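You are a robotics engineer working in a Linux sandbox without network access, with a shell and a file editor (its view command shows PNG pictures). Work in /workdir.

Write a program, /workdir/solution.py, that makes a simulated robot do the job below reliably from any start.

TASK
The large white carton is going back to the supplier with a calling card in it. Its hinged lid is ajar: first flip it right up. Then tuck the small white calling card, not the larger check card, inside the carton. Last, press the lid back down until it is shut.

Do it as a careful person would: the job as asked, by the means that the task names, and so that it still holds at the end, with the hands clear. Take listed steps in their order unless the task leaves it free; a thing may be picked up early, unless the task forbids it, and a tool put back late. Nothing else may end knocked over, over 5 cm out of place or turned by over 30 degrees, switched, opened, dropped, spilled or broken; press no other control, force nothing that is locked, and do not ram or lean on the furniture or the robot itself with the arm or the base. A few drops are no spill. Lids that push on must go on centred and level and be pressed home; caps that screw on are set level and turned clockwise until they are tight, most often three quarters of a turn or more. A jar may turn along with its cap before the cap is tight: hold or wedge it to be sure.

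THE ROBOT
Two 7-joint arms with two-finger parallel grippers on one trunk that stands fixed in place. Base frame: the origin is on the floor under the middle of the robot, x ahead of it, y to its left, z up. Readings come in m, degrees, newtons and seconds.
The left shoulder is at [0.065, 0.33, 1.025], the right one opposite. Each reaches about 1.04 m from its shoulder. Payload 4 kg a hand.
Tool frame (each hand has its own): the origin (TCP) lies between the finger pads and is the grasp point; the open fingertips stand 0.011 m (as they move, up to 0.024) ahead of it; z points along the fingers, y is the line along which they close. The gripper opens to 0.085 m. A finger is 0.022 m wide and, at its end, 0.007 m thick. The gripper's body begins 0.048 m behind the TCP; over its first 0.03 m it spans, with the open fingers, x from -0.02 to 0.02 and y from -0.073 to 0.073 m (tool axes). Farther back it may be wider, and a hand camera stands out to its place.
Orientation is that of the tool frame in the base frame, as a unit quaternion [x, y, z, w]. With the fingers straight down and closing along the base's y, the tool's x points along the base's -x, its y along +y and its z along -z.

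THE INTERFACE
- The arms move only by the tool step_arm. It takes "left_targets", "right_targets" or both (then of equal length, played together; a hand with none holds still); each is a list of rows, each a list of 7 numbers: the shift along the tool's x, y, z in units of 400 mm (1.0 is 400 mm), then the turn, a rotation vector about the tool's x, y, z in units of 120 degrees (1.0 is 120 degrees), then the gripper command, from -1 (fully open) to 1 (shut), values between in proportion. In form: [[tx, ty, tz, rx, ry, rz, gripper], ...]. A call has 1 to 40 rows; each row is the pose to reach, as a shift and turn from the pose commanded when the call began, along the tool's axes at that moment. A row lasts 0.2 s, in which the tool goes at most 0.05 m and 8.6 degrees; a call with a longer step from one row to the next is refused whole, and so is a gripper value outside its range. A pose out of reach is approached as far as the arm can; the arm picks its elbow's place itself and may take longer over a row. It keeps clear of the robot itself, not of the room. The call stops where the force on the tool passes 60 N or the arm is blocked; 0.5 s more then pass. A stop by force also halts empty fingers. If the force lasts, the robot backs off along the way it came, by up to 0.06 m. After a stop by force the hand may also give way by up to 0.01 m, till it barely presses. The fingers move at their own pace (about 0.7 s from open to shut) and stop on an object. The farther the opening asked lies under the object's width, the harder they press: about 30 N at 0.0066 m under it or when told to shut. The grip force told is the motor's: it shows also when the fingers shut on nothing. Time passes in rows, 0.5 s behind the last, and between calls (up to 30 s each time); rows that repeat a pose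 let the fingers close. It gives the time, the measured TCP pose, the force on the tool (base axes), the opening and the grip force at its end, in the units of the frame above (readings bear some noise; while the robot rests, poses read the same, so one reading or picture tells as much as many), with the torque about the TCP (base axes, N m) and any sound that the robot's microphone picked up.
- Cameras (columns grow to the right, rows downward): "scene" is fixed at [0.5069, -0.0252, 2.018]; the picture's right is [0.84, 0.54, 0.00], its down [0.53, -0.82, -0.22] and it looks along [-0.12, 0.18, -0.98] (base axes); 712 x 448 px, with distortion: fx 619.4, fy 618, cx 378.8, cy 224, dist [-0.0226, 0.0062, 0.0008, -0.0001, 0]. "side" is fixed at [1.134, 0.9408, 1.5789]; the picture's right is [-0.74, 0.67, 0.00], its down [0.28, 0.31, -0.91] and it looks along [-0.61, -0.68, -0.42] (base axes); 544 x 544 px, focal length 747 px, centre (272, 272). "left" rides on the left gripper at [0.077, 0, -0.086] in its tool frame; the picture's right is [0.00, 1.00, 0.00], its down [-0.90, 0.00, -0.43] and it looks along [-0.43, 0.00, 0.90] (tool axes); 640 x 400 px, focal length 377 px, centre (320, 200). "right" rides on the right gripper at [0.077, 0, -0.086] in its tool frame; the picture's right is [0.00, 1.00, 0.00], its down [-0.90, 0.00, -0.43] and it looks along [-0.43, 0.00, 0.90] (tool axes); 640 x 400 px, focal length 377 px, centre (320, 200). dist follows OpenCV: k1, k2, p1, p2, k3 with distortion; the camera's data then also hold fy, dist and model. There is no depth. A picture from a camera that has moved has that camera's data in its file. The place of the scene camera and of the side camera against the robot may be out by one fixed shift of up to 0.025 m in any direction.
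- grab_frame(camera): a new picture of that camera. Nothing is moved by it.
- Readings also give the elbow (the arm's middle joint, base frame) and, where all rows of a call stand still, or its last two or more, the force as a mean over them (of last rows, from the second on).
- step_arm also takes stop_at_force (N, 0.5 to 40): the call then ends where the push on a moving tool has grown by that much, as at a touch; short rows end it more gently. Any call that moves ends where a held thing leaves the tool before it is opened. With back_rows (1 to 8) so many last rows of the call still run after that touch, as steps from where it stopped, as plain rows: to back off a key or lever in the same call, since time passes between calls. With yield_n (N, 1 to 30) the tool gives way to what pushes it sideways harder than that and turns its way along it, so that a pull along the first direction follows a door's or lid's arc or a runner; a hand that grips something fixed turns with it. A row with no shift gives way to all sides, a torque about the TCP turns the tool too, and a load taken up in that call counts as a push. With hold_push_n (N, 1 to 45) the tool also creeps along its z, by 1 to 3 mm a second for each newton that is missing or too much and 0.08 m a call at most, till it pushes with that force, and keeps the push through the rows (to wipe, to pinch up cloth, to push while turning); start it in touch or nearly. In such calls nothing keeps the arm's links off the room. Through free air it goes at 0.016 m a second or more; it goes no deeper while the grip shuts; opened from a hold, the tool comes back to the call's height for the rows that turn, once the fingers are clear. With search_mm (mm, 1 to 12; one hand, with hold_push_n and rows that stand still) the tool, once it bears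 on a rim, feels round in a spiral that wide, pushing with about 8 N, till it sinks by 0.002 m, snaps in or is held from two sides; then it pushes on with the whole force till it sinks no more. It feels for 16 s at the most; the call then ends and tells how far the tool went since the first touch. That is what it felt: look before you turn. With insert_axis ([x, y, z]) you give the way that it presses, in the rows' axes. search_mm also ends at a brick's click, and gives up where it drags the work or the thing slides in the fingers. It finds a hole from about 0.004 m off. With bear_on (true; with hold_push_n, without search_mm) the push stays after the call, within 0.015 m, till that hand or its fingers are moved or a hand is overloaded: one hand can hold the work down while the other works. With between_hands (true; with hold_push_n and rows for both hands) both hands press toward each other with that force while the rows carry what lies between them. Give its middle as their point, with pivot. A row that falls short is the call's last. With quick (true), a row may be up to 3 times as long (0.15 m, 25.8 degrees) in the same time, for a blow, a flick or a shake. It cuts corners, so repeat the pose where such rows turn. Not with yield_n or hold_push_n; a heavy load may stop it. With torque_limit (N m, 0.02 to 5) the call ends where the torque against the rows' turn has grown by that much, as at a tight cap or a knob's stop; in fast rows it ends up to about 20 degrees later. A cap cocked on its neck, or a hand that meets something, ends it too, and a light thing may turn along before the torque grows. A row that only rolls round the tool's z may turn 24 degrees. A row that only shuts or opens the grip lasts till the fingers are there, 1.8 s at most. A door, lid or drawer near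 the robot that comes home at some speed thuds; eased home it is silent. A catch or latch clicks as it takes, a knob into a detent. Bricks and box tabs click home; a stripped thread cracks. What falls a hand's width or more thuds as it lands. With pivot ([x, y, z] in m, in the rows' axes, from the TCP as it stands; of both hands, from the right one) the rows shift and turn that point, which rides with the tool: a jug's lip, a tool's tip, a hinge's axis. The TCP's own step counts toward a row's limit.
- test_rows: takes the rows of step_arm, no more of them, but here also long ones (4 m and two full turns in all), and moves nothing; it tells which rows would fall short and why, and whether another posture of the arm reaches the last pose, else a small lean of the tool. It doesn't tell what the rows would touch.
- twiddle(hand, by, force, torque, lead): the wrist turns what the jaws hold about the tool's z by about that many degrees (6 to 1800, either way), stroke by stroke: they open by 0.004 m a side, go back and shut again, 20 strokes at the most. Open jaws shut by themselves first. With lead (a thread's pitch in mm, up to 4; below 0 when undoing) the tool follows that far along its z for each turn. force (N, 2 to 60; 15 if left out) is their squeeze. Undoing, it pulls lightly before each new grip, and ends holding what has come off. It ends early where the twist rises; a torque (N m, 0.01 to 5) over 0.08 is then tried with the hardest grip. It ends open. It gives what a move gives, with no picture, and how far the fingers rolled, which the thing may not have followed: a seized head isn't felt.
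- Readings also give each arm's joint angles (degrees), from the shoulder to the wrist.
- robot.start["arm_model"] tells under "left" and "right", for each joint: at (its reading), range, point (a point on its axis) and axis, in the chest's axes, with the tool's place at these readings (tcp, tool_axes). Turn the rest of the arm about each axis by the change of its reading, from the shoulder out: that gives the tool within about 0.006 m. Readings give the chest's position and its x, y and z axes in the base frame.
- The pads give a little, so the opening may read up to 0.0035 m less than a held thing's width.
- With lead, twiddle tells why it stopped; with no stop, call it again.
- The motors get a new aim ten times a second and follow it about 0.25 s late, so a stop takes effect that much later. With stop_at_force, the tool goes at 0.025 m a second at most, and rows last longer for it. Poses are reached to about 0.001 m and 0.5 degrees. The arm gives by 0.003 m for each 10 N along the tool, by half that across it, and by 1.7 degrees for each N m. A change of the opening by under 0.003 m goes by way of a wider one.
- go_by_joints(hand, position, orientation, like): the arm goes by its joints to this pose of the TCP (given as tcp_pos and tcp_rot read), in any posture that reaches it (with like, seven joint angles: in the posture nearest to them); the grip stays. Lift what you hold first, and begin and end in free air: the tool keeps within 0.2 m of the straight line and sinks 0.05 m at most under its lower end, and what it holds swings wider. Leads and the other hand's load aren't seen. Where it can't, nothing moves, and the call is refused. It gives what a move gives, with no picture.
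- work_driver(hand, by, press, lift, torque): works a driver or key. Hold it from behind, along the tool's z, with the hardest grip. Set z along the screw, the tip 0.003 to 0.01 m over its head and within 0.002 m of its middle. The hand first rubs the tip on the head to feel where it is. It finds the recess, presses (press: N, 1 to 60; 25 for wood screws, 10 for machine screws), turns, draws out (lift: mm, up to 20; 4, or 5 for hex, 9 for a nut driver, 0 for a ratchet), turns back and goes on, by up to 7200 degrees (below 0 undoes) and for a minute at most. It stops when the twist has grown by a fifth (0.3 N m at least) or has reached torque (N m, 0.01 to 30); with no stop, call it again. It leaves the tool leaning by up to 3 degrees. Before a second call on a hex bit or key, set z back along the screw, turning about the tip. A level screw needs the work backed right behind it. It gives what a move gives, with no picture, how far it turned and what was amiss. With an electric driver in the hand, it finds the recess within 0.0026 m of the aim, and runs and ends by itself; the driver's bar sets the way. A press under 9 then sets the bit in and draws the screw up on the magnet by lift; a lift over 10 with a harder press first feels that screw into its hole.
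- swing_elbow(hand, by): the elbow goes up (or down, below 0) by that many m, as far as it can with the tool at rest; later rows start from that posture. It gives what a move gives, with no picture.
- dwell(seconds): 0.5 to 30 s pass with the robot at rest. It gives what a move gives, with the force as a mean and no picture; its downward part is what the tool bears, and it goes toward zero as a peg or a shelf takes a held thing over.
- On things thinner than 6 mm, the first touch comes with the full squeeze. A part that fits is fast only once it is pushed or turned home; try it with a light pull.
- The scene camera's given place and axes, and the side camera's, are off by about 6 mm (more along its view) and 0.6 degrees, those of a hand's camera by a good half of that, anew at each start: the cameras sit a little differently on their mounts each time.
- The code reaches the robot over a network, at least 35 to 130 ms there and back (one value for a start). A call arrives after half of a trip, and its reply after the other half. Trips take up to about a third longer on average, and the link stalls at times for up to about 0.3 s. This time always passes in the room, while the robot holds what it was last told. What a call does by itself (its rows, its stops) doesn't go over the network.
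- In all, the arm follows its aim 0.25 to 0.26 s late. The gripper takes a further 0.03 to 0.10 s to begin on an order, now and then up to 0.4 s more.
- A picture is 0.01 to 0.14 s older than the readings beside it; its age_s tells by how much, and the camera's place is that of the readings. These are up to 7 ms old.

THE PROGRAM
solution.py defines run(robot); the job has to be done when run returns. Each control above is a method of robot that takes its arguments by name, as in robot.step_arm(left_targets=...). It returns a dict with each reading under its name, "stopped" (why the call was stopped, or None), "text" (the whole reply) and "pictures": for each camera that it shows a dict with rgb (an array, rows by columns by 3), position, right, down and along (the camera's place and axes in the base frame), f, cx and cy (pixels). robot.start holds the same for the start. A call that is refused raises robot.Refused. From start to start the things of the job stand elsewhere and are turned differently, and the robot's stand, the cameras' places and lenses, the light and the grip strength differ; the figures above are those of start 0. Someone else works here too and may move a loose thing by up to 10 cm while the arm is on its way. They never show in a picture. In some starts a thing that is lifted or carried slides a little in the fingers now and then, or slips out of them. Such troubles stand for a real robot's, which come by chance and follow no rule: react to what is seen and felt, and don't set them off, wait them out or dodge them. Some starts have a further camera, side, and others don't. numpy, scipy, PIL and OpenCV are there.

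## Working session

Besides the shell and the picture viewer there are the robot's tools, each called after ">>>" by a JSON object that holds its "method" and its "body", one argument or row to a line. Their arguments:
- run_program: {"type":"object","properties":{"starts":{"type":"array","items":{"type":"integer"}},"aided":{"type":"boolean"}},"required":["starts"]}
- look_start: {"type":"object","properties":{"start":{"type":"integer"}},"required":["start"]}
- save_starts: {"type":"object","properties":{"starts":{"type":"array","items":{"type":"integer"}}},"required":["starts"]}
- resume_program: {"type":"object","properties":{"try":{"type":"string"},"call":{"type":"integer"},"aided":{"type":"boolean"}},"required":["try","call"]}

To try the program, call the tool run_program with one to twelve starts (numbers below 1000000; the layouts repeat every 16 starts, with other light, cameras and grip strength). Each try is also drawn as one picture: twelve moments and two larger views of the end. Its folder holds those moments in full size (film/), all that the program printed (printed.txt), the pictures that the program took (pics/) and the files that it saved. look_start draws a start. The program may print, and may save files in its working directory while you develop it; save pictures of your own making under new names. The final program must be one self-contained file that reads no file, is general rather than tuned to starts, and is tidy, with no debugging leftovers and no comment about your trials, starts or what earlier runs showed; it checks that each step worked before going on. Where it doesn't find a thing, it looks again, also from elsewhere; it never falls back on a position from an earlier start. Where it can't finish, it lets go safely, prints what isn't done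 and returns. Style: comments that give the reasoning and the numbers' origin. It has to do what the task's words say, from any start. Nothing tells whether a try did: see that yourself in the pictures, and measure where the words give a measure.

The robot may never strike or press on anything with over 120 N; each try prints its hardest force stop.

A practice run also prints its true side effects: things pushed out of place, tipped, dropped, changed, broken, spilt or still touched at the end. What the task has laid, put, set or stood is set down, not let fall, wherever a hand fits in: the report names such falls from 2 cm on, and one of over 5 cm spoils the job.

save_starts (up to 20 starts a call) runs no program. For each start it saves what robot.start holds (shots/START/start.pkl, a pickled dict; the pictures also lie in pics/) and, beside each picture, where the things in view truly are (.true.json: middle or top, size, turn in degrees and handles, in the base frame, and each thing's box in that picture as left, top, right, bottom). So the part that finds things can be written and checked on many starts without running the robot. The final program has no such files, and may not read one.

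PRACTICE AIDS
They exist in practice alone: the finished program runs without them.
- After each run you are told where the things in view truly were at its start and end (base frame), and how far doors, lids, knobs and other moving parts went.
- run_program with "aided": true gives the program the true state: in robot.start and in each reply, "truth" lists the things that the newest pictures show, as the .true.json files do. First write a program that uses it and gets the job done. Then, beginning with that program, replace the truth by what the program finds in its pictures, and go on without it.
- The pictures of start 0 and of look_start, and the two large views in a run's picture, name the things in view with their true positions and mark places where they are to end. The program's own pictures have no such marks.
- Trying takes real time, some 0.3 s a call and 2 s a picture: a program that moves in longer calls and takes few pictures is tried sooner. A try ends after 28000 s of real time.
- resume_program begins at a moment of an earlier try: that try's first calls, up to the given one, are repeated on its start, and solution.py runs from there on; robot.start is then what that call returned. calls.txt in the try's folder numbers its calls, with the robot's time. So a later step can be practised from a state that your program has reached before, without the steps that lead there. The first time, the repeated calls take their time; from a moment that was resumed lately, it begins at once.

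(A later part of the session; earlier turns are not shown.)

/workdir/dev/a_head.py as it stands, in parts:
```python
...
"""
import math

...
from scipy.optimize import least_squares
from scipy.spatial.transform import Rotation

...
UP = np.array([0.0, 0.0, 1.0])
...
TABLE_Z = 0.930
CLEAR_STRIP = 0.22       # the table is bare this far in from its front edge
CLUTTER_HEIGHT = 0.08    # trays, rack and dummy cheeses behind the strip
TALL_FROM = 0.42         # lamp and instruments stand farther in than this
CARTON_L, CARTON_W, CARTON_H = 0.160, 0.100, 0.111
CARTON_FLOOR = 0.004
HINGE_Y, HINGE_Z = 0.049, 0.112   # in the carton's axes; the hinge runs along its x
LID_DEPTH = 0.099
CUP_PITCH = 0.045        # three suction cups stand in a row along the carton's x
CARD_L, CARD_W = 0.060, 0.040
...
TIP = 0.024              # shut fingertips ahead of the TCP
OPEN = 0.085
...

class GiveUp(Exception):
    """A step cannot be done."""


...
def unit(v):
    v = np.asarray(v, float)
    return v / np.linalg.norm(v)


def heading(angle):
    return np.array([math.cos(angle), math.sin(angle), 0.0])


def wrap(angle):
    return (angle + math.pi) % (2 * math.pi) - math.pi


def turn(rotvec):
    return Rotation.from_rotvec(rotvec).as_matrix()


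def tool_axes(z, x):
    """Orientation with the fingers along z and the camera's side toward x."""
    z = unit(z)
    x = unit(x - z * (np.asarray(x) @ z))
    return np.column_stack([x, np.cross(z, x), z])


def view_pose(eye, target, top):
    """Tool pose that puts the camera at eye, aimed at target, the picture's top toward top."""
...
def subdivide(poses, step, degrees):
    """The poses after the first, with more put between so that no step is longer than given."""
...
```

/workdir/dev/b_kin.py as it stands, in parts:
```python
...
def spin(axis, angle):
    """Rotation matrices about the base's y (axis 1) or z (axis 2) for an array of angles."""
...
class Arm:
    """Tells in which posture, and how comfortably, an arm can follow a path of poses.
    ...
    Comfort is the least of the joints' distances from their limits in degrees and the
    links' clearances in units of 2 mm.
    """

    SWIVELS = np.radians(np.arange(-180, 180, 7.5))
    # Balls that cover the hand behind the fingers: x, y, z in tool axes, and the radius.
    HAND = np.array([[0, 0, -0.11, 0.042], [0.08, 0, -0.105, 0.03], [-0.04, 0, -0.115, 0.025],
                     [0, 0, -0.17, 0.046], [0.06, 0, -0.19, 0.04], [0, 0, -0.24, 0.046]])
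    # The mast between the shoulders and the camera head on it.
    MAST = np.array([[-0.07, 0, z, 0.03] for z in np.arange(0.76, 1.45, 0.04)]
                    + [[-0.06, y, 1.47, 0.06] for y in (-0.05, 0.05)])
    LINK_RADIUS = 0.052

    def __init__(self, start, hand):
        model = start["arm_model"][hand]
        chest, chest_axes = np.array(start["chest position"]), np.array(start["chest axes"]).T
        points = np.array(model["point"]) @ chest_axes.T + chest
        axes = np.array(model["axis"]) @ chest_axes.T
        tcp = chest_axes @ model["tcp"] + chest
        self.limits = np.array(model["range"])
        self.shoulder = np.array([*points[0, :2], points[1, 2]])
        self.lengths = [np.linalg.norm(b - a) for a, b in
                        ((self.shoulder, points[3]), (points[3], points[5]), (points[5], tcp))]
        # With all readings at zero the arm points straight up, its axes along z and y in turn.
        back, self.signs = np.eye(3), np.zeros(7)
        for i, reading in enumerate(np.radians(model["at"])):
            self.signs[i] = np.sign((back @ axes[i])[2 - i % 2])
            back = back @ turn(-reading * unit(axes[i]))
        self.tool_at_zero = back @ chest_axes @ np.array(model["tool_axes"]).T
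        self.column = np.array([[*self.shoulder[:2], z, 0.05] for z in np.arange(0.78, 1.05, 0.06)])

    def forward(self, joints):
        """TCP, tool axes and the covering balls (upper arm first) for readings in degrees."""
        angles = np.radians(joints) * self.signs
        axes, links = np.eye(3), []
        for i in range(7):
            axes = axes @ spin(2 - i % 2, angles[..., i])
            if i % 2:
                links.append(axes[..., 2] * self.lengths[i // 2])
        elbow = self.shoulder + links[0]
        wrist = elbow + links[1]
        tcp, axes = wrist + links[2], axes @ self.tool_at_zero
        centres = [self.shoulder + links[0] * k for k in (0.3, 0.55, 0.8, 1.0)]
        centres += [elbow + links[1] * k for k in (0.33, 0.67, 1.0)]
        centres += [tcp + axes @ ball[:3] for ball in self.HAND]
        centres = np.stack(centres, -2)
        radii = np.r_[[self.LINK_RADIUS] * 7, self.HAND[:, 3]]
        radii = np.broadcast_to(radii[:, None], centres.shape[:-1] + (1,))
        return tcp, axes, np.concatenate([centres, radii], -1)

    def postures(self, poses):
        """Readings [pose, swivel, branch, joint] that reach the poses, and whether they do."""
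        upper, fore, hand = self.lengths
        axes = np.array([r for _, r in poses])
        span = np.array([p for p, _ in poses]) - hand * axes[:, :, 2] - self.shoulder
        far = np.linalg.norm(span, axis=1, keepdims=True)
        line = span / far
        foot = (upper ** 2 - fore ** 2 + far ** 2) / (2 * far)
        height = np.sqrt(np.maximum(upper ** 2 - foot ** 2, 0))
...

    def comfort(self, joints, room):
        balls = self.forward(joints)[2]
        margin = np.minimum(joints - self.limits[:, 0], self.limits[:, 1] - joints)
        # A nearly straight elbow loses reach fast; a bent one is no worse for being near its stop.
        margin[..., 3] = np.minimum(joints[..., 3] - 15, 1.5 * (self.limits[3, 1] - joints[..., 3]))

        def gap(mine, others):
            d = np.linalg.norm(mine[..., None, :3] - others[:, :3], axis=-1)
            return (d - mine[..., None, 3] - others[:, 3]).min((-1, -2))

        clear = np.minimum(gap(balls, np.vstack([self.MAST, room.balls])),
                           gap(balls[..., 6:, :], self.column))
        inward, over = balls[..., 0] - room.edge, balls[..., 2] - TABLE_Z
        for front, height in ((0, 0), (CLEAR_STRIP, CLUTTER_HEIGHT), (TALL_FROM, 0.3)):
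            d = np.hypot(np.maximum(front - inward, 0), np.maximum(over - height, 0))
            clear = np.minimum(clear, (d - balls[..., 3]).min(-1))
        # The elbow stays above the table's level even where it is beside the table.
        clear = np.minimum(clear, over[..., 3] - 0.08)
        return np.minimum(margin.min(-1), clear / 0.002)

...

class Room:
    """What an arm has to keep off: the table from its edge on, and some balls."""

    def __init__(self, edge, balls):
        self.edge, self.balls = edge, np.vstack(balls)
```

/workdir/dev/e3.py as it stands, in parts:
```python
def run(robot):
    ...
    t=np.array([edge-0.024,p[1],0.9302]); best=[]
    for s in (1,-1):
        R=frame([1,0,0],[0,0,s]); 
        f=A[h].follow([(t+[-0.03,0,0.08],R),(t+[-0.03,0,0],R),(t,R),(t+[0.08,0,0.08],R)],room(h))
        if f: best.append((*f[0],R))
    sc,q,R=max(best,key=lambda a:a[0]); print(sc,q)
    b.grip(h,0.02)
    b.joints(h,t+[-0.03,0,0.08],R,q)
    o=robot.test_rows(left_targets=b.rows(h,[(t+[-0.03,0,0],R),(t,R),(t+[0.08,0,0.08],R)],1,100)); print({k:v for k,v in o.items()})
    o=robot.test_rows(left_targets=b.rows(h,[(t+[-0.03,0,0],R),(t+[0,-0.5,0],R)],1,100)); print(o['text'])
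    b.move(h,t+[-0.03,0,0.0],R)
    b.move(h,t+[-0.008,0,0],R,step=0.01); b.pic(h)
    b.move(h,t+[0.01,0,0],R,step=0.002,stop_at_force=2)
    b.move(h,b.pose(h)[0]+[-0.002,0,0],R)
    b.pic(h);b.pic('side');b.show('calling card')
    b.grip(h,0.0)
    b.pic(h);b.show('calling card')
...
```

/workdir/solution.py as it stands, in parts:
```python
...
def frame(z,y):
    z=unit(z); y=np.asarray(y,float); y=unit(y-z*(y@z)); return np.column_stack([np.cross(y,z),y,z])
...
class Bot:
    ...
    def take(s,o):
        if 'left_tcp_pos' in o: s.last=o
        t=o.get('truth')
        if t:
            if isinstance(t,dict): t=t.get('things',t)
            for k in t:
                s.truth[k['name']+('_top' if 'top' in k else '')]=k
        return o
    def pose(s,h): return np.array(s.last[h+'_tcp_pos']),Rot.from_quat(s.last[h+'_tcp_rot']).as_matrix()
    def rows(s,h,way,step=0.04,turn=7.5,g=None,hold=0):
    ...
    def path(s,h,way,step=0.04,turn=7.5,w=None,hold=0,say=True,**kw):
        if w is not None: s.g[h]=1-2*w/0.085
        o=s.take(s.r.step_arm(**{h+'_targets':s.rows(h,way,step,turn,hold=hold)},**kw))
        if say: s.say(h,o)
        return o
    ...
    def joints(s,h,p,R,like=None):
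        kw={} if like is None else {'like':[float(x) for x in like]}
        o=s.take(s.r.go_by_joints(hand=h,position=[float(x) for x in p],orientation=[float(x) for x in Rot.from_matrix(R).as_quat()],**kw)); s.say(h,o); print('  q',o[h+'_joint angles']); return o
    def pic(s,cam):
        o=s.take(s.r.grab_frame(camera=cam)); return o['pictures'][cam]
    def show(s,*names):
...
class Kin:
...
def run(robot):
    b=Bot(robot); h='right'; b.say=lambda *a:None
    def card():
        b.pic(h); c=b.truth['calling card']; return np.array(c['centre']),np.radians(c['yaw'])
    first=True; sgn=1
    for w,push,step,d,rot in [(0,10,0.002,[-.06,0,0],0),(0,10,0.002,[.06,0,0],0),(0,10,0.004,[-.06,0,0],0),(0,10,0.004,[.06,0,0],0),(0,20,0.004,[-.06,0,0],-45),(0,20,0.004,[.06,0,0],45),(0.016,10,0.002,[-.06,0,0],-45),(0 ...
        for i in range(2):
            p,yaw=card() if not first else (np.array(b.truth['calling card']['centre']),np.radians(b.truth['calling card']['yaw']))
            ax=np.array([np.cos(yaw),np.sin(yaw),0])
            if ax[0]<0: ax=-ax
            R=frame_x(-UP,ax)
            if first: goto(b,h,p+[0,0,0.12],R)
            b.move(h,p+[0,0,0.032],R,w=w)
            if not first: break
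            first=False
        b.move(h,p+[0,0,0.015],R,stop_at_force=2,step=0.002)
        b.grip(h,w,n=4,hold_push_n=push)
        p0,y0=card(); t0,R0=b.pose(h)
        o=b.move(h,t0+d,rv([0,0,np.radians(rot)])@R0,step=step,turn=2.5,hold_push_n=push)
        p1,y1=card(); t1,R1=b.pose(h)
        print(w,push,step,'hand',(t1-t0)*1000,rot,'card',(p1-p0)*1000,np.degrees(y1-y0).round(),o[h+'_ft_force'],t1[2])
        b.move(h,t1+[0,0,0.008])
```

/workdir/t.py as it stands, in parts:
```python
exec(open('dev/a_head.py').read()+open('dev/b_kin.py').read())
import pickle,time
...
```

```bash
cd /workdir; python3 - <<'E'
s=open('dev/b_kin.py').read()
old=s[s.index("        # With all readings at zero"):s.index("    def postures(")]
new='''        # With all readings at zero the arm points straight up, its axes along z and y in turn.
        # Turning the joints back one by one gives the links as they lie then.
        back, self.signs, self.links = np.eye(3), np.zeros(7), np.zeros((7, 3))
        for i, reading in enumerate(np.radians(model["at"])):
            self.signs[i] = np.sign((back @ axes[i])[2 - i % 2])
            back = back @ turn(-reading * unit(axes[i]))
            self.links[i] = back @ ((points[i + 1] if i < 6 else tcp) - points[i])
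        self.foot = points[0]
        self.tool_at_zero = back @ chest_axes @ np.array(model["tool_axes"]).T
        self.column = np.array([[*self.foot[:2], z, 0.05] for z in np.arange(0.78, 1.05, 0.06)])

    def forward(self, joints, balls=HAND):
        """TCP, tool axes and the covering balls (upper arm first) for readings in degrees."""
        angles = np.radians(joints) * self.signs
        axes, points = np.eye(3), [self.foot]
        for i in range(7):
            axes = axes @ spin(2 - i % 2, angles[..., i])
            points.append(points[-1] + axes @ self.links[i])
        shoulder, elbow, wrist, tcp = points[1::2]
        axes = axes @ self.tool_at_zero
        centres = [shoulder + (elbow - shoulder) * k for k in (0.3, 0.55, 0.8, 1.0)]
        centres += [elbow + (wrist - elbow) * k for k in (0.33, 0.67, 1.0)]
        centres = np.stack(centres + [tcp + axes @ ball[:3] for ball in balls], -2)
        radii = np.r_[[self.LINK_RADIUS] * 7, balls[:, 3]]
        radii = np.broadcast_to(radii[:, None], centres.shape[:-1] + (1,))
        return tcp, axes, np.concatenate([centres, radii], -1)

'''
s=s.replace(old,new)
old=s[s.index("    def comfort("):s.index("class Room")]
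new='''    def margin(self, joints):
        margin = np.minimum(joints - self.limits[:, 0], self.limits[:, 1] - joints)
        # A nearly straight elbow loses reach fast; a bent one is no worse for being near its stop.
        margin[..., 3] = np.minimum(joints[..., 3] - 12, 1.5 * (self.limits[3, 1] - joints[..., 3]))
        return margin.min(-1)

    def clearance(self, joints, room, hand=HAND):
        balls = self.forward(joints, hand)[2]

        def gap(mine, others):
            d = cdist(mine[..., :3].reshape(-1, 3), others[:, :3]) - others[:, 3]
            return (d.min(1).reshape(mine.shape[:-1]) - mine[..., 3]).min(-1)

        clear = np.minimum(gap(balls, np.vstack([self.MAST, room.balls])),
                           gap(balls[..., 6:, :], self.column))
        inward, over = balls[..., 0] - room.edge, balls[..., 2] - TABLE_Z
        for front, height in ((0, 0), (CLEAR_STRIP, CLUTTER_HEIGHT), (TALL_FROM, 0.3)):
            d = np.hypot(np.maximum(front - inward, 0), np.maximum(over - height, 0))
            clear = np.minimum(clear, (d - balls[..., 3]).min(-1))
        # Beside the table, the elbow stays above its level and the rest above the drawers' handles.
        return np.minimum(clear, np.minimum(over[..., 3] - 0.08, over.min(-1) + 0.06))

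    def follow(self, poses, room):
        """Postures at the first pose, and the least comfort along the path from each."""
        poses = poses[:1] + subdivide(poses, 0.05, 15)
        joints, reached = self.postures(poses)
        comfort = np.where(reached[:, None, None], self.margin(joints), -99)
        within = comfort > 0
        if within.any():
            comfort[within] = np.minimum(comfort[within],
                                         self.clearance(joints[within], room) / 0.002)
        best = comfort[-1]
        for i in range(len(poses) - 2, -1, -1):
            onward = np.full(best.shape, -99.0)
            for drift in (-1, 0, 1):
                jump = np.abs(np.roll(joints[i + 1], drift, 0) - joints[i]).max(-1)
                # The robot swivels the elbow only when it has to, so staying put is preferred.
                onward = np.maximum(onward, np.where(
                    jump < 35, np.roll(best, drift, 0) - 1.5 * abs(drift), -99))
            best = np.minimum(comfort[i], onward)
        return joints[0].reshape(-1, 7), best.ravel()

    def route(self, first, last, room):
        """Postures that lead through free air from first to last, or None."""
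        hand = np.vstack([self.HAND, self.FINGERS])
        wanted = min(0.04, self.clearance(np.array([first, last]), room, hand).min() - 0.004)

        def free(*stops):
            line = np.vstack([np.linspace(a, b, 2 + int(np.abs(b - a).max() / 5))
                              for a, b in zip(stops, stops[1:])])
            return self.clearance(line, room, hand).min() >= wanted

        if free(first, last):
            return [last]
        spread = np.random.default_rng(0).normal(size=(600, 7)) * np.linspace(8, 60, 600)[:, None]
        for via in (first + last) / 2 + spread:
            if self.margin(via) > 8 and free(first, via, last):
                return [via, last]
        return None


'''
s=s.replace(old,new)
s=s.replace("    # The mast between","    FINGERS = np.array([[0, y, z, r] for y in (-0.04, 0.04) for z, r in ((0, 0.025), (-0.06, 0.035))])\n    # The mast between")
open('dev/b_kin.py','w').write(s)
s=open('dev/a_head.py').read()
s=s.replace("from scipy.spatial.transform","from scipy.spatial.distance import cdist\nfrom scipy.spatial.transform")
s=s.replace('''class GiveUp(Exception):
    """A step cannot be done."""
''','''class Hitch(Exception):
    """An attempt did not work; the step may be tried again."""


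class GiveUp(Exception):
    """A step cannot be done."""
''')
open('dev/a_head.py','w').write(s)
E
cat > dev/c_body.py <<'E'

# --------------------------------------------------------------------------- motion

class Body:
    """The robot's controls, with poses (position, tool axes) given in the base frame."""

    def __init__(self, robot):
        self.robot, self.reading = robot, robot.start
        self.arms = {hand: Arm(robot.start, hand) for hand in HANDS}
        self.opening = dict.fromkeys(HANDS, OPEN)

    def call(self, control, **arguments):
        try:
            reply = getattr(self.robot, control)(**arguments)
        except self.robot.Refused as refusal:
            raise Hitch(f"{control} was refused: {refusal}") from None
        if "left_tcp_pos" in reply:
            self.reading = reply
        return reply

    def pose(self, hand):
        return (np.array(self.reading[hand + "_tcp_pos"]),
                Rotation.from_quat(self.reading[hand + "_tcp_rot"]).as_matrix())

    def joints(self, hand):
        return np.array(self.reading[hand + "_joint angles"])

    def rows(self, hand, poses):
        here, axes = self.pose(hand)
        grip = 1 - 2 * self.opening[hand] / OPEN
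        return {hand + "_targets": [
            [*(axes.T @ (p - here) / 0.4).tolist(),
             *(Rotation.from_matrix(axes.T @ r).as_rotvec(degrees=True) / 120).tolist(), grip]
            for p, r in poses]}

    def reaches(self, hand, poses):
        """The robot's own word on whether it can follow these poses from where it is."""
        poses = poses[::-math.ceil(len(poses) / 40)][::-1]
        return "fall short" not in self.call("test_rows", **self.rows(hand, poses))["text"]

    def move(self, hand, poses, step=0.03, degrees=7, **options):
        """Go through the poses in straight lines. True if a touch that was asked for ended it."""
        poses = subdivide([self.pose(hand)] + list(poses), step, degrees)
        size = math.ceil(len(poses) / math.ceil(len(poses) / 40))
        for i in range(0, len(poses), size):
            reply = self.call("step_arm", **self.rows(hand, poses[i:i + size]), **options)
            if "stop_at_force" in options and "as much as was asked" in (reply["stopped"] or ""):
                return True
            if reply["stopped"]:
                raise Hitch(reply["stopped"])
            if "out of reach" in reply["text"]:
                raise Hitch(f"the {hand} hand fell short of its pose")
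        return False

    def shift(self, hand, by, **options):
        here, axes = self.pose(hand)
        return self.move(hand, [(here + by, axes)], **options)

    def feel(self, hand, by, force):
        """Creep along by (10 mm a second) until something is touched."""
        return self.shift(hand, by, step=0.002, stop_at_force=force)

    def stand(self, hand, rows, **options):
        return self.call("step_arm", **self.rows(hand, [self.pose(hand)] * rows), **options)

    def grip(self, hand, opening):
        if opening != self.opening[hand]:
            self.opening[hand] = opening
            self.stand(hand, 3)

    def travel(self, hand, pose, joints, room):
        """Go by the joints to a pose in the given posture, round whatever is in the room."""
        arm, here = self.arms[hand], self.joints(hand)
        stops = arm.route(here, joints, room)
        if stops is None:
            raise Hitch(f"no free way for the {hand} arm")
        # Short legs leave the robot no room to choose a way of its own.
        legs = []
        for a, b in zip([here] + stops, stops):
            legs += list(np.linspace(a, b, 2 + int(np.abs(b - a).max() / 70))[1:])
        for i, leg in enumerate(legs):
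            position, axes = pose if i == len(legs) - 1 else arm.forward(leg)[:2]
            reply = self.call("go_by_joints", hand=hand, position=position.tolist(),
                              orientation=Rotation.from_matrix(axes).as_quat().tolist(),
                              like=leg.tolist())
            if reply["stopped"]:
                raise Hitch(reply["stopped"])

    def picture(self, camera):
        return self.call("grab_frame", camera=camera)["pictures"][camera]

E
cat > dev/d_things.py <<'E'

# --------------------------------------------------------------------------- the things

class Carton:
    """The carton's place on the table: x runs along the hinge, y from the front to the hinge."""

    def __init__(self, x, y, yaw, lid):
        self.values = np.array([x, y, yaw, lid])
        self.foot, self.yaw, self.lid = np.array([x, y, TABLE_Z]), yaw, lid
        self.ex, self.ey = heading(yaw), heading(yaw + math.pi / 2)

    def at(self, x, y, z):
        return self.foot + x * self.ex + y * self.ey + z * UP

    def round_hinge(self, x, radius, angle):
        return self.at(x, HINGE_Y - radius * math.cos(angle), HINGE_Z + radius * math.sin(angle))

    def balls(self, lid=True):
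        """Small balls over the walls and the lid, for the planner."""
        xs, ys = np.linspace(-1, 1, 7) * CARTON_L / 2, np.linspace(-1, 1, 5) * CARTON_W / 2
        ring = [(x, y) for x in xs for y in ys[[0, -1]]] + [(x, y) for x in xs[[0, -1]] for y in ys[1:-1]]
        points = [self.at(x, y, z) for x, y in ring for z in (0.03, 0.07, CARTON_H)]
        if lid:
            points += [self.round_hinge(x, r, self.lid) for x in xs for r in (0.035, 0.07, LID_DEPTH)]
        return np.column_stack([points, np.full(len(points), 0.004)])

    def distance(self, other):
        """How far the corners lie from those of another estimate, at most."""
        return (np.linalg.norm(self.foot - other.foot)
                + abs(wrap(self.yaw - other.yaw)) * math.hypot(CARTON_L, CARTON_W) / 2)


class Card:
    """The card lying flat; yaw is the way of its long sides."""

    def __init__(self, x, y, yaw):
        self.centre, self.yaw = np.array([x, y, TABLE_Z]), yaw


class Edge:
    """The table's front edge, the line x = x0 + slope * y."""

    def __init__(self, x0, slope):
        self.x0, self.slope = x0, slope
        self.yaw = -math.atan(slope)
        self.inward = heading(self.yaw)

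    def at(self, y):
        return np.array([self.x0 + self.slope * y, y, TABLE_Z])

    def depth(self, point):
        return (point - self.at(0)) @ self.inward

E
cat > dev/f_job.py <<'E'

# --------------------------------------------------------------------------- the job

class Plan:
    """One way of doing a move: the hand, its poses, what speaks against it, and its details."""

    def __init__(self, hand, poses, cost, **details):
        self.hand, self.poses, self.cost = hand, poses, cost
        self.__dict__.update(details)


def other(hand):
    return HANDS[1 - HANDS.index(hand)]


def by_tip(tip, axes, ahead=TIP):
    """The pose that puts the point so far ahead of the TCP at tip."""
    return tip - ahead * axes[:, 2], axes


class Job:
    REST = np.array([-30.0, -10, 0, 90, 0, 100, 0])   # drawn in, turned outward, fingers down
    EASY = 18            # comfort beyond this is not worth anything
    ENTRY = 0.015        # how far the fingertips go in under the lid's side edge
    LID_RADIUS = 0.079   # the fingers (0.022 wide) then stay short of the tuck flap
    CARD_INSIDE = 0.0075  # the card's middle stays this far inside the table's edge
    CARD_AHEAD = TIP + CARD_L / 2 + CARD_INSIDE + 0.002   # its far end from the pinching TCP

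    def __init__(self, robot):
        self.body = Body(robot)
        self.edge = self.carton = self.card = None
        self.holding = None

    # ---- planning and getting about

    def room(self, hand, lid=True):
        """The room for one arm, the other being at rest."""
        idle = self.body.arms[other(hand)]
        balls = [idle.column, idle.forward(self.REST, np.vstack([idle.HAND, idle.FINGERS]))[2]]
        return Room(self.edge.x0, balls + ([self.carton.balls(lid)] if self.carton else []))

    def rank(self, plans, lid=True):
        """The plans that can be followed, best first, each with the posture to begin in."""
        rooms, good = {hand: self.room(hand, lid) for hand in HANDS}, []
        for plan in plans:
            joints, comfort = self.body.arms[plan.hand].follow(plan.poses, rooms[plan.hand])
            way = np.abs(joints - self.body.joints(plan.hand)).sum(1)
            merit = np.minimum(comfort, self.EASY) + 0.1 * np.minimum(comfort, 40) - way / 150
            best = np.where(comfort > 2, merit, -999).argmax()
            if comfort[best] > 2:
                plan.joints, plan.comfort, plan.merit = joints[best], comfort[best], merit[best] - plan.cost
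                good.append(plan)
        return sorted(good, key=lambda plan: -plan.merit)

    def travel(self, hand, pose, joints):
        idle = self.body.arms[other(hand)]
        balls = [idle.column, idle.forward(self.body.joints(other(hand)),
                                           np.vstack([idle.HAND, idle.FINGERS]))[2]]
        balls += [self.carton.balls()] if self.carton else []
        self.body.travel(hand, pose, joints, Room(self.edge.x0, balls))

    def rest(self, hand):
        if np.abs(self.body.joints(hand) - self.REST)[:6].max() > 20:
            joints = np.r_[self.REST[:6], np.clip(self.body.joints(hand)[6], -90, 90)]
            self.travel(hand, self.body.arms[hand].forward(joints)[:2], joints)

    def begin(self, plans, what):
        """Go to the first pose of the best plan that the robot says it can follow."""
        for plan in plans[:5]:
            self.rest(other(plan.hand))
            try:
                self.travel(plan.hand, plan.poses[0], plan.joints)
            except Hitch:
                continue
            if self.body.reaches(plan.hand, plan.poses[1:] or plan.poses):
                return plan
        raise Hitch(f"no arm can reach to {what}")

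    def attempt(self, step, what, tries):
        for _ in range(tries):
            try:
                return step()
            except Hitch as hitch:
                print(f"While trying to {what}: {hitch}")
        raise GiveUp(f"could not {what}")

    # ---- the lid

    def lid_path(self, carton, end, skew, tilt, side, opening):
        """Poses for the shut fingertips: outside, ready, in under the lid, round the hinge, out."""
        level = turn(skew * UP) @ (-end * carton.ex)
        axes = tool_axes(level * math.cos(tilt) - UP * math.sin(tilt), side * np.cross(UP, level))

        def tip(degrees, inside, radius=self.LID_RADIUS):
            return by_tip(carton.round_hinge(end * (CARTON_L / 2 - inside), radius,
                                             math.radians(degrees)), axes)

        # The fingertips lead the lid's angle by about 7 degrees, their own half thickness.
        if opening:
            # The gap is tallest near the front; the tips' lower corner clears the rim by 3.5 mm.
            low = 0.0025 + 0.007 * math.cos(tilt)
            first, last, radius = math.degrees(math.asin(low / 0.084)), 137, 0.084
            if carton.lid > math.radians(45):
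                first, radius = math.degrees(carton.lid) - 30, self.LID_RADIUS
        else:
            first, last, radius = min(172, math.degrees(carton.lid) + 32), 28, self.LID_RADIUS
        ready = tip(first, -0.03, radius)
        outside = (ready[0] - 0.04 * level + 0.06 * UP, axes)
        arc = [tip(a, self.ENTRY) for a in np.linspace(first, last, 2 + int(abs(last - first) / 6))[1:]]
        back = last - math.copysign(16, last - first)
        away = tip(back, -0.03)
        return [outside, ready, tip(first, self.ENTRY, radius), *arc, tip(back, self.ENTRY), away,
                (away[0] - 0.04 * level + 0.05 * UP, axes)]

    def lid_plans(self, opening):
        plans = []
        for end, skew, tilt, side in itertools.product((1, -1), (0, -18, 18), (30, 38, 45), (1, -1)):
            way = (end, math.radians(skew), math.radians(tilt), side, opening)
            # A flatter hand along the hinge fits the gap best; a camera in front sees into it.
            cost = abs(skew) / 6 + (tilt - 30) / 4 + (end != side)
            plans += [Plan(hand, self.lid_path(self.carton, *way), cost, way=way) for hand in HANDS]
        return self.rank(plans, lid=False)

    def turn_lid(self, opening):
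        body = self.body
        plan = self.begin(self.lid_plans(opening), "the lid")
        hand = plan.hand
        body.grip(hand, 0.0)
        for stage in (0, 1):
            self.check_carton(hand)
            path = self.lid_path(self.carton, *plan.way)
            body.move(hand, [path[1]], step=0.02)
        self.check_carton(hand)
        path = self.lid_path(self.carton, *plan.way)
        body.move(hand, path[1:3], step=0.006)
        body.move(hand, path[3:-3], step=0.01)
        body.move(hand, path[-3:], step=0.02)
        self.carton = Carton(*self.carton.values[:3], math.radians(144 if opening else 20))
        self.see_carton(hand)

    def check_carton(self, hand):
        """Look again; a carton that has been moved calls for a new plan."""
        before = self.carton
        self.see_carton(hand)
        if self.carton.distance(before) > 0.02:
            raise Hitch("the carton has been moved")

    def open_lid(self):
        if self.carton.lid < math.radians(135):
            self.turn_lid(opening=True)
        if self.carton.lid < math.radians(135):
            raise Hitch("the lid is not right up")

    def press_path(self, carton, lean, roll):
        """Poses for pressing the middle of the lid's front edge: outside, ready, down."""
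        axes = turn(lean) @ tool_axes(-UP, heading(carton.yaw + roll))
        start = carton.lid + math.radians(14)
        arc = [by_tip(carton.round_hinge(0, 0.083, a) + 0.011 * np.linalg.norm(lean) * UP, axes)
               for a in np.linspace(start, math.radians(4), 4)]
        return [(arc[0][0] + 0.06 * unit(UP - axes[:, 2]), axes), *arc]

    def leans(self, hand, point, angles):
        """Rotation vectors that lean a downward hand's wrist toward its shoulder, with a cost."""
        outward = unit((point - self.body.arms[hand].shoulder) * [1, 1, 0])
        return [(np.cross(outward, UP) * math.radians(angle), abs(angle) / 4) for angle in angles]

    def press_lid(self):
        body, plans = self.body, []
        for hand in HANDS:
            for lean, cost in self.leans(hand, self.carton.foot, (0, 15, 30)):
                for roll in np.radians(np.arange(0, 360, 45)):
                    plans.append(Plan(hand, self.press_path(self.carton, lean, roll), cost, way=(lean, roll)))
        plan = self.begin(self.rank(plans, lid=False), "the lid's top")
        hand = plan.hand
        body.grip(hand, 0.0)
        self.check_carton(hand)
        path = self.press_path(self.carton, *plan.way)
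        body.move(hand, path[1:2], step=0.02)
        if not body.move(hand, path[2:], step=0.005, stop_at_force=5):
            body.feel(hand, -0.016 * UP, 5)
        self.note(hand, "pressed")
        body.stand(hand, 4, hold_push_n=6)
        self.note(hand, "held")
        body.shift(hand, 0.02 * UP, step=0.01)
        body.move(hand, path[:1])
        self.carton = Carton(*self.carton.values[:3], 0.0)
        self.see_carton(hand)

    def shut_lid(self):
        if self.carton.lid > math.radians(45):
            self.turn_lid(opening=False)
        if self.carton.lid > math.radians(45):
            raise Hitch("the lid has not come over")
        self.press_lid()
        if self.carton.lid > math.radians(2):
            raise Hitch("the lid is not shut")

    # ---- the card

    def pinch_path(self, y, skew, side):
        """Poses of the level hand at the table's edge: outside, ready, touching, lifted clear."""
        ahead = heading(self.edge.yaw + skew)
        axes = tool_axes(ahead, side * np.cross(UP, ahead))
        # A little high, so that the lower finger lifts the card and the upper one never levers it.
        touch = by_tip(self.edge.at(y) + 0.0015 * UP, axes, TIP + 0.011 * abs(math.tan(skew)))[0]
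        return [(touch + shift, axes) for shift in (
            -0.05 * ahead + 0.07 * UP, -0.045 * ahead, -0.008 * ahead, 0 * UP,
            -0.002 * ahead + 0.025 * UP, 0.06 * ahead + 0.07 * UP)]

    def tuck_path(self, carton, gap, along, across, roll):
        """Poses for the hanging card: over the carton, at its mouth, standing on its floor."""
        axes = (turn(across * carton.ex) @ turn(along * carton.ey)
                @ tool_axes(-UP, heading(carton.yaw + roll)))
        # The foot is set off against the lean, which keeps the hand in the mouth's middle.
        foot = carton.at(gap * CUP_PITCH / 2, 0.06 * math.sin(across), CARTON_FLOOR)
        foot = foot + CARD_W / 2 * abs(axes[2, 0]) * UP
        low = foot - 0.045 * axes[:, 2]
        return [by_tip(p, axes, self.CARD_AHEAD) for p in (
            np.r_[low[:2], TABLE_Z + CARTON_H + 0.03], low, foot)]

    def tuck_plans(self, hands):
        plans = []
        for along, across, roll in itertools.product(
                (-16, -8, 8, 16), (0, -12, 12), (-90, -70, -110, 90, 70, 110)):
            way = (-math.copysign(1, along), *np.radians([along, across, roll]))
            cost = abs(along) / 8 + abs(across) / 6 + abs(abs(roll) - 90) / 6
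            plans += [Plan(hand, self.tuck_path(self.carton, *way), cost, way=way) for hand in hands]
        return self.rank(plans)

    def carry_path(self, lifted, over, height):
        """The pose between the lifted card and the carton: over the table, half turned."""
        (p0, r0), (p1, r1) = lifted, over
        # The fingers are turned down first and rolled afterwards, which keeps the hand high.
        down = turn(0.6 * Rotation.align_vectors([r1[:, 2]], [r0[:, 2]])[0].as_rotvec()) @ r0
        axes = down @ turn(0.4 * Rotation.from_matrix(down.T @ r1).as_rotvec())
        position = p0 + 0.5 * (p1 - p0)
        position[0] = max(position[0], self.edge.x0 + 0.05)
        position[2] = p1[2] + height
        return [(position, axes)]

    def fetch_plan(self):
        """Choose the hand, the place on the edge and the whole way from there into the carton."""
        pinches = []
        for y, skew, side in itertools.product(np.arange(-0.6, 0.61, 0.04), (0, -10, 10, -20, 20), (1, -1)):
            slide = abs(y - self.card.centre[1])
            across = (y - self.carton.foot[1]) * (self.card.centre[1] - self.carton.foot[1]) < 0
            if slide < 0.36 and not across and self.gap_to_carton(self.edge.at(y)) > 0.09:
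                way = (y, math.radians(skew), side)
                cost = abs(skew) / 5 + 25 * slide + 10 * abs(y - self.carton.foot[1])
                pinches += [Plan(hand, self.pinch_path(*way), cost, way=way) for hand in HANDS]
        pinches, tucks, plans = self.rank(pinches), self.tuck_plans(HANDS), []
        for hand in HANDS:
            for pinch in [p for p in pinches if p.hand == hand][:8]:
                for tuck in [t for t in tucks if t.hand == hand][:8]:
                    for height in (0.0, 0.04):
                        poses = pinch.poses + self.carry_path(pinch.poses[-1], tuck.poses[0], height) + tuck.poses
                        plans.append(Plan(hand, poses, pinch.cost + tuck.cost, pinch=pinch.way,
                                          tuck=tuck.way, height=height))
        plans = self.rank(plans)
        if not plans:
            raise Hitch("no way to carry the card from the edge to the carton")
        return plans

    def gap_to_carton(self, point):
        return np.linalg.norm((self.carton.balls()[:, :2] - point[:2]), axis=1).min()

    def stroke(self, card, goal, yaw):
        """The fingertips' way on the table, as (place, turn so far), to bring the card to a goal."""
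        change = wrap(2 * (yaw - card.yaw)) / 2
        stops = [card.centre, goal]
        # The card turns with the fingertips only while it slides, by 0.6 degrees a millimetre at most.
        needed, direct = abs(math.degrees(change)) / 600, np.linalg.norm(goal - card.centre)
        if needed > direct + 0.004:
            middle = (card.centre + goal) / 2
            deep = self.edge.depth(middle) > 0.11
            stops.insert(1, middle + self.edge.inward * (needed - direct / 2) / 2 * (-1 if deep else 1))
        lengths = np.cumsum([0] + [np.linalg.norm(b - a) for a, b in zip(stops, stops[1:])])
        # The fingertips bear on the half that will stay on the table.
        turns = change * lengths / max(lengths[-1], 1e-6)
        return [(p + 0.012 * heading(yaw - change + t), t) for p, t in zip(stops, turns)]

    def slide_path(self, card, goal, yaw, lean, roll):
        axes = turn(lean) @ tool_axes(-UP, heading(roll))
        rise = 0.011 * np.linalg.norm(lean) * UP
        poses = [by_tip(p + rise, turn(t * UP) @ axes) for p, t in self.stroke(card, goal, yaw)]
        return [(poses[0][0] + 0.06 * UP, axes), *poses, (poses[-1][0] + 0.06 * UP, poses[-1][1])]

    def slide_card(self, y, skew):
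        """Slide the card, stroke by stroke, until its end hangs over the edge at y."""
        body, plan = self.body, None
        for _ in range(10):
            yaw = self.edge.yaw + skew
            spot = self.edge.at(y) + heading(yaw) * self.CARD_INSIDE / math.cos(skew)
            off, askew = self.card.centre - spot, abs(wrap(2 * (yaw - self.card.yaw)) / 2)
            aside = abs(off @ heading(yaw + math.pi / 2))
            lined_up = askew < math.radians(7) and aside < 0.015
            if plan and lined_up and abs(off @ self.edge.inward) < 0.0028:
                return plan.hand
            # Only a card that was seen lined up and near is pushed out over the edge.
            near = askew < math.radians(18) and np.linalg.norm(off) < 0.055
            goal = spot if near else spot + 0.033 * heading(yaw)
            plans = [Plan(hand, self.slide_path(self.card, goal, yaw, lean, roll), cost, way=(lean, roll))
                     for hand in HANDS for lean, cost in self.leans(hand, self.card.centre, (0, 12, 25))
                     for roll in np.radians(np.arange(0, 360, 30))]
            plan = self.begin(self.rank(plans), "the card")
            hand, seen = plan.hand, self.card
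            body.grip(hand, 0.0)
            self.see_card(hand)
            if np.linalg.norm(self.card.centre - seen.centre) > 0.015:
                continue
            path = self.slide_path(self.card, goal, yaw, *plan.way)
            body.move(hand, [(path[1][0] + 0.008 * UP, path[1][1])], step=0.02)
            if not body.feel(hand, -0.016 * UP, 3):
                raise Hitch("the fingertips met no table")
            body.stand(hand, 3, hold_push_n=10)
            level = (body.pose(hand)[0] - path[1][0]) * UP
            # At 10 N and 15 mm a second the card goes with the fingertips; faster, it lags.
            body.move(hand, [(p + level, r) for p, r in path[2:-1]], step=0.003, degrees=2.5, hold_push_n=10)
            body.shift(hand, 0.012 * UP, step=0.004)
            body.shift(hand, 0.05 * UP)
            self.see_card(hand)
        raise Hitch("the card does not come to lie over the edge")

    def tuck_card(self):
        body = self.body
        self.find_card()
        plans = self.fetch_plan()
        y, skew, _ = plans[0].pinch
        self.slide_card(y, skew)
        # The pinch follows the card as it lies.
        skew = wrap(2 * (self.card.yaw - self.edge.yaw)) / 2
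        y = (self.card.centre - heading(self.card.yaw) * self.edge.depth(self.card.centre)
             / (heading(self.card.yaw) @ self.edge.inward))[1]
        plans = [plan for plan in plans if plan.pinch[:2] == plans[0].pinch[:2]]
        for plan in plans:
            pinch, tuck = self.pinch_path(y, skew, plan.pinch[2]), self.tuck_path(self.carton, *plan.tuck)
            plan.poses = pinch + self.carry_path(pinch[-1], tuck[0], plan.height) + tuck
        plan = self.begin(self.rank(plans), "the card's overhanging end")
        hand, path = plan.hand, plan.poses
        body.grip(hand, 0.022)
        self.see_card(hand)
        body.move(hand, path[1:2], step=0.02)
        body.move(hand, path[2:3], step=0.01)
        ahead = path[2][1][:, 2]
        if not body.feel(hand, 0.02 * ahead, 2.5):
            raise Hitch("the lower finger met no table edge")
        self.note(hand, "edge")
        here = body.pose(hand)[0]
        body.shift(hand, -0.0018 * ahead + (path[3][0][2] - here[2]) * UP)
        body.grip(hand, 0.0)
        self.note(hand, "pinched")
        body.move(hand, path[4:6], step=0.015)
        self.note(hand, "lifted")
        body.move(hand, path[6:7], step=0.02, degrees=6)
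        self.see_carton(hand)
        path = self.tuck_path(self.carton, *plan.tuck)
        body.move(hand, path[:1], step=0.02, degrees=6)
        self.see_carton(hand)
        path = self.tuck_path(self.carton, *plan.tuck)
        body.move(hand, path[:2], step=0.012)
        self.note(hand, "mouth")
        down = path[2][1][:, 2]
        touched = body.feel(hand, path[2][0] - body.pose(hand)[0] + 0.006 * down, 2)
        self.note(hand, f"floor {touched} {(body.pose(hand)[0] - path[2][0]) @ down:.4f}")
        body.grip(hand, 0.008)
        self.note(hand, "released")
        body.move(hand, path[1::-1], step=0.01)
        self.see_carton(hand)
        self.note(hand, "out")

    def do(self):
        self.survey()
        self.attempt(self.open_lid, "flip the lid up", 5)
        self.attempt(self.tuck_card, "tuck the card in", 2)
        self.attempt(self.shut_lid, "shut the lid", 5)
        for hand in HANDS:
            self.rest(hand)

E
cat > dev/z_aided.py <<'E'

import json, time
np.set_printoptions(precision=4, suppress=True, linewidth=160)
class Aided(Job):
    def __init__(s,robot):
        super().__init__(robot); s.truth={}; s.take(robot.start); s.n=0
        rank=s.rank
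        def r(plans,lid=True):
            t=time.time(); out=rank(plans,lid); p=out[0] if out else None
            print(f'  rank {len(plans)}->{len(out)} {time.time()-t:.1f}s', p and (p.hand,round(p.comfort),p.joints.round(),{k:np.round(np.hstack(v),2) for k,v in p.__dict__.items() if k in('way','pinch','tuck')})); return out
        s.rank=r
    def take(s,o):
        for k in o.get('truth',[]):
            if 'top' not in k: s.truth[k['name']]=k
        s.cups=[k['centre'] for k in o.get('truth',[]) if k['name']=='suction cup']
    def snap(s,hand,tag):
        o=s.body.call('grab_frame',camera=hand); s.take(o); pic=o['pictures'][hand]
        s.n+=1
        import pickle
        pickle.dump(dict(pic={k:v for k,v in pic.items() if k!='rgb'},png=cv2.imencode('.png',pic['rgb'])[1],hand=hand,tag=tag,truth=dict(s.truth),pose=s.body.pose(hand),opening=s.body.opening[hand]),open(f'v{s.n:03d}_{tag}.pkl','wb'))
    def note(s,hand,tag):
        s.snap(hand,'n'+tag.split()[0]); r=s.body.reading; c=s.truth['calling card']
        print(tag,hand,r['time'],r[hand+'_tcp_pos'],r[hand+'_ft_force'],'w',r[hand+'_grip_width'],r[hand+'_gripper_force'],'card',c['centre'],c.get('tilt'),'lid',s.truth['large white carton lid']['now'])
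    def see_carton(s,hand):
        s.snap(hand,'carton'); c=s.truth['large white carton']
        s.carton=Carton(*c['centre'][:2],math.radians(c['yaw']),math.radians(s.truth['large white carton lid']['now']))
    def see_card(s,hand):
        s.snap(hand,'card'); c=s.truth['calling card']
        s.card=Card(*c['centre'][:2],math.radians(c['yaw'])); print('  card',c['centre'],c['yaw'],'depth',round(s.edge.depth(s.card.centre),4))
    def find_card(s):
        c=s.truth['calling card']; s.card=Card(*c['centre'][:2],math.radians(c['yaw']))
    def survey(s):
        s.edge=Edge(0.45,0)
        for hand,y,ty in(('left',0.28,0.2),('right',-0.24,-0.15)):
            pose=view_pose(np.array([0.42,y,1.42]),np.array([0.50,ty,TABLE_Z]),np.array([1.,0,0]))
            p=s.rank([Plan(hand,[pose,pose],0)])[0]; s.travel(hand,pose,p.joints)
        for hand in HANDS: s.snap(hand,'survey')
        s.see_carton('left')
        d=s.truth['top right drawer']; ax=-np.array(d['axis']); c=np.array(d['centre'])
        rack=s.truth['pass tray']; g=s.truth.get('wire rack',rack)
        yaw=math.atan2(ax[1],ax[0]); p=np.array(d['handles'][0])-0.0*ax
        s.edge=Edge(p[0]+math.tan(yaw)*p[1],-math.tan(yaw)); print('edge',s.edge.x0,s.edge.slope)
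def run(robot):
    Aided(robot).do()
E
sed -i 's/^import math$/import itertools\nimport math/' dev/a_head.py
cat > mk.sh <<'E'
cd /workdir/dev; cat a_head.py b_kin.py c_body.py d_things.py f_job.py z_aided.py > ../solution.py
E
sh mk.sh; python3 - <<'E'
import json,glob
for s in range(16):
    for f in glob.glob(f'/workdir/shots/{s}/pics/*.true.json'):
        for t in json.load(open(f))['things']:
            if t['name']=='top right drawer': print(s,t['handles'],t['axis'],end=' | '); break
        else: continue
        break
E
```

```text
0 [[0.405, -0.345, 0.806]] [-1.0, 0.0, 0.0] | 2 [[0.455, -0.395, 0.806]] [-1.0, 0.0, 0.0] | 9 [[0.405, -0.345, 0.806]] [-1.0, 0.0, 0.0] | 14 [[0.405, -0.345, 0.806]] [-1.0, 0.0, 0.0] | 
```

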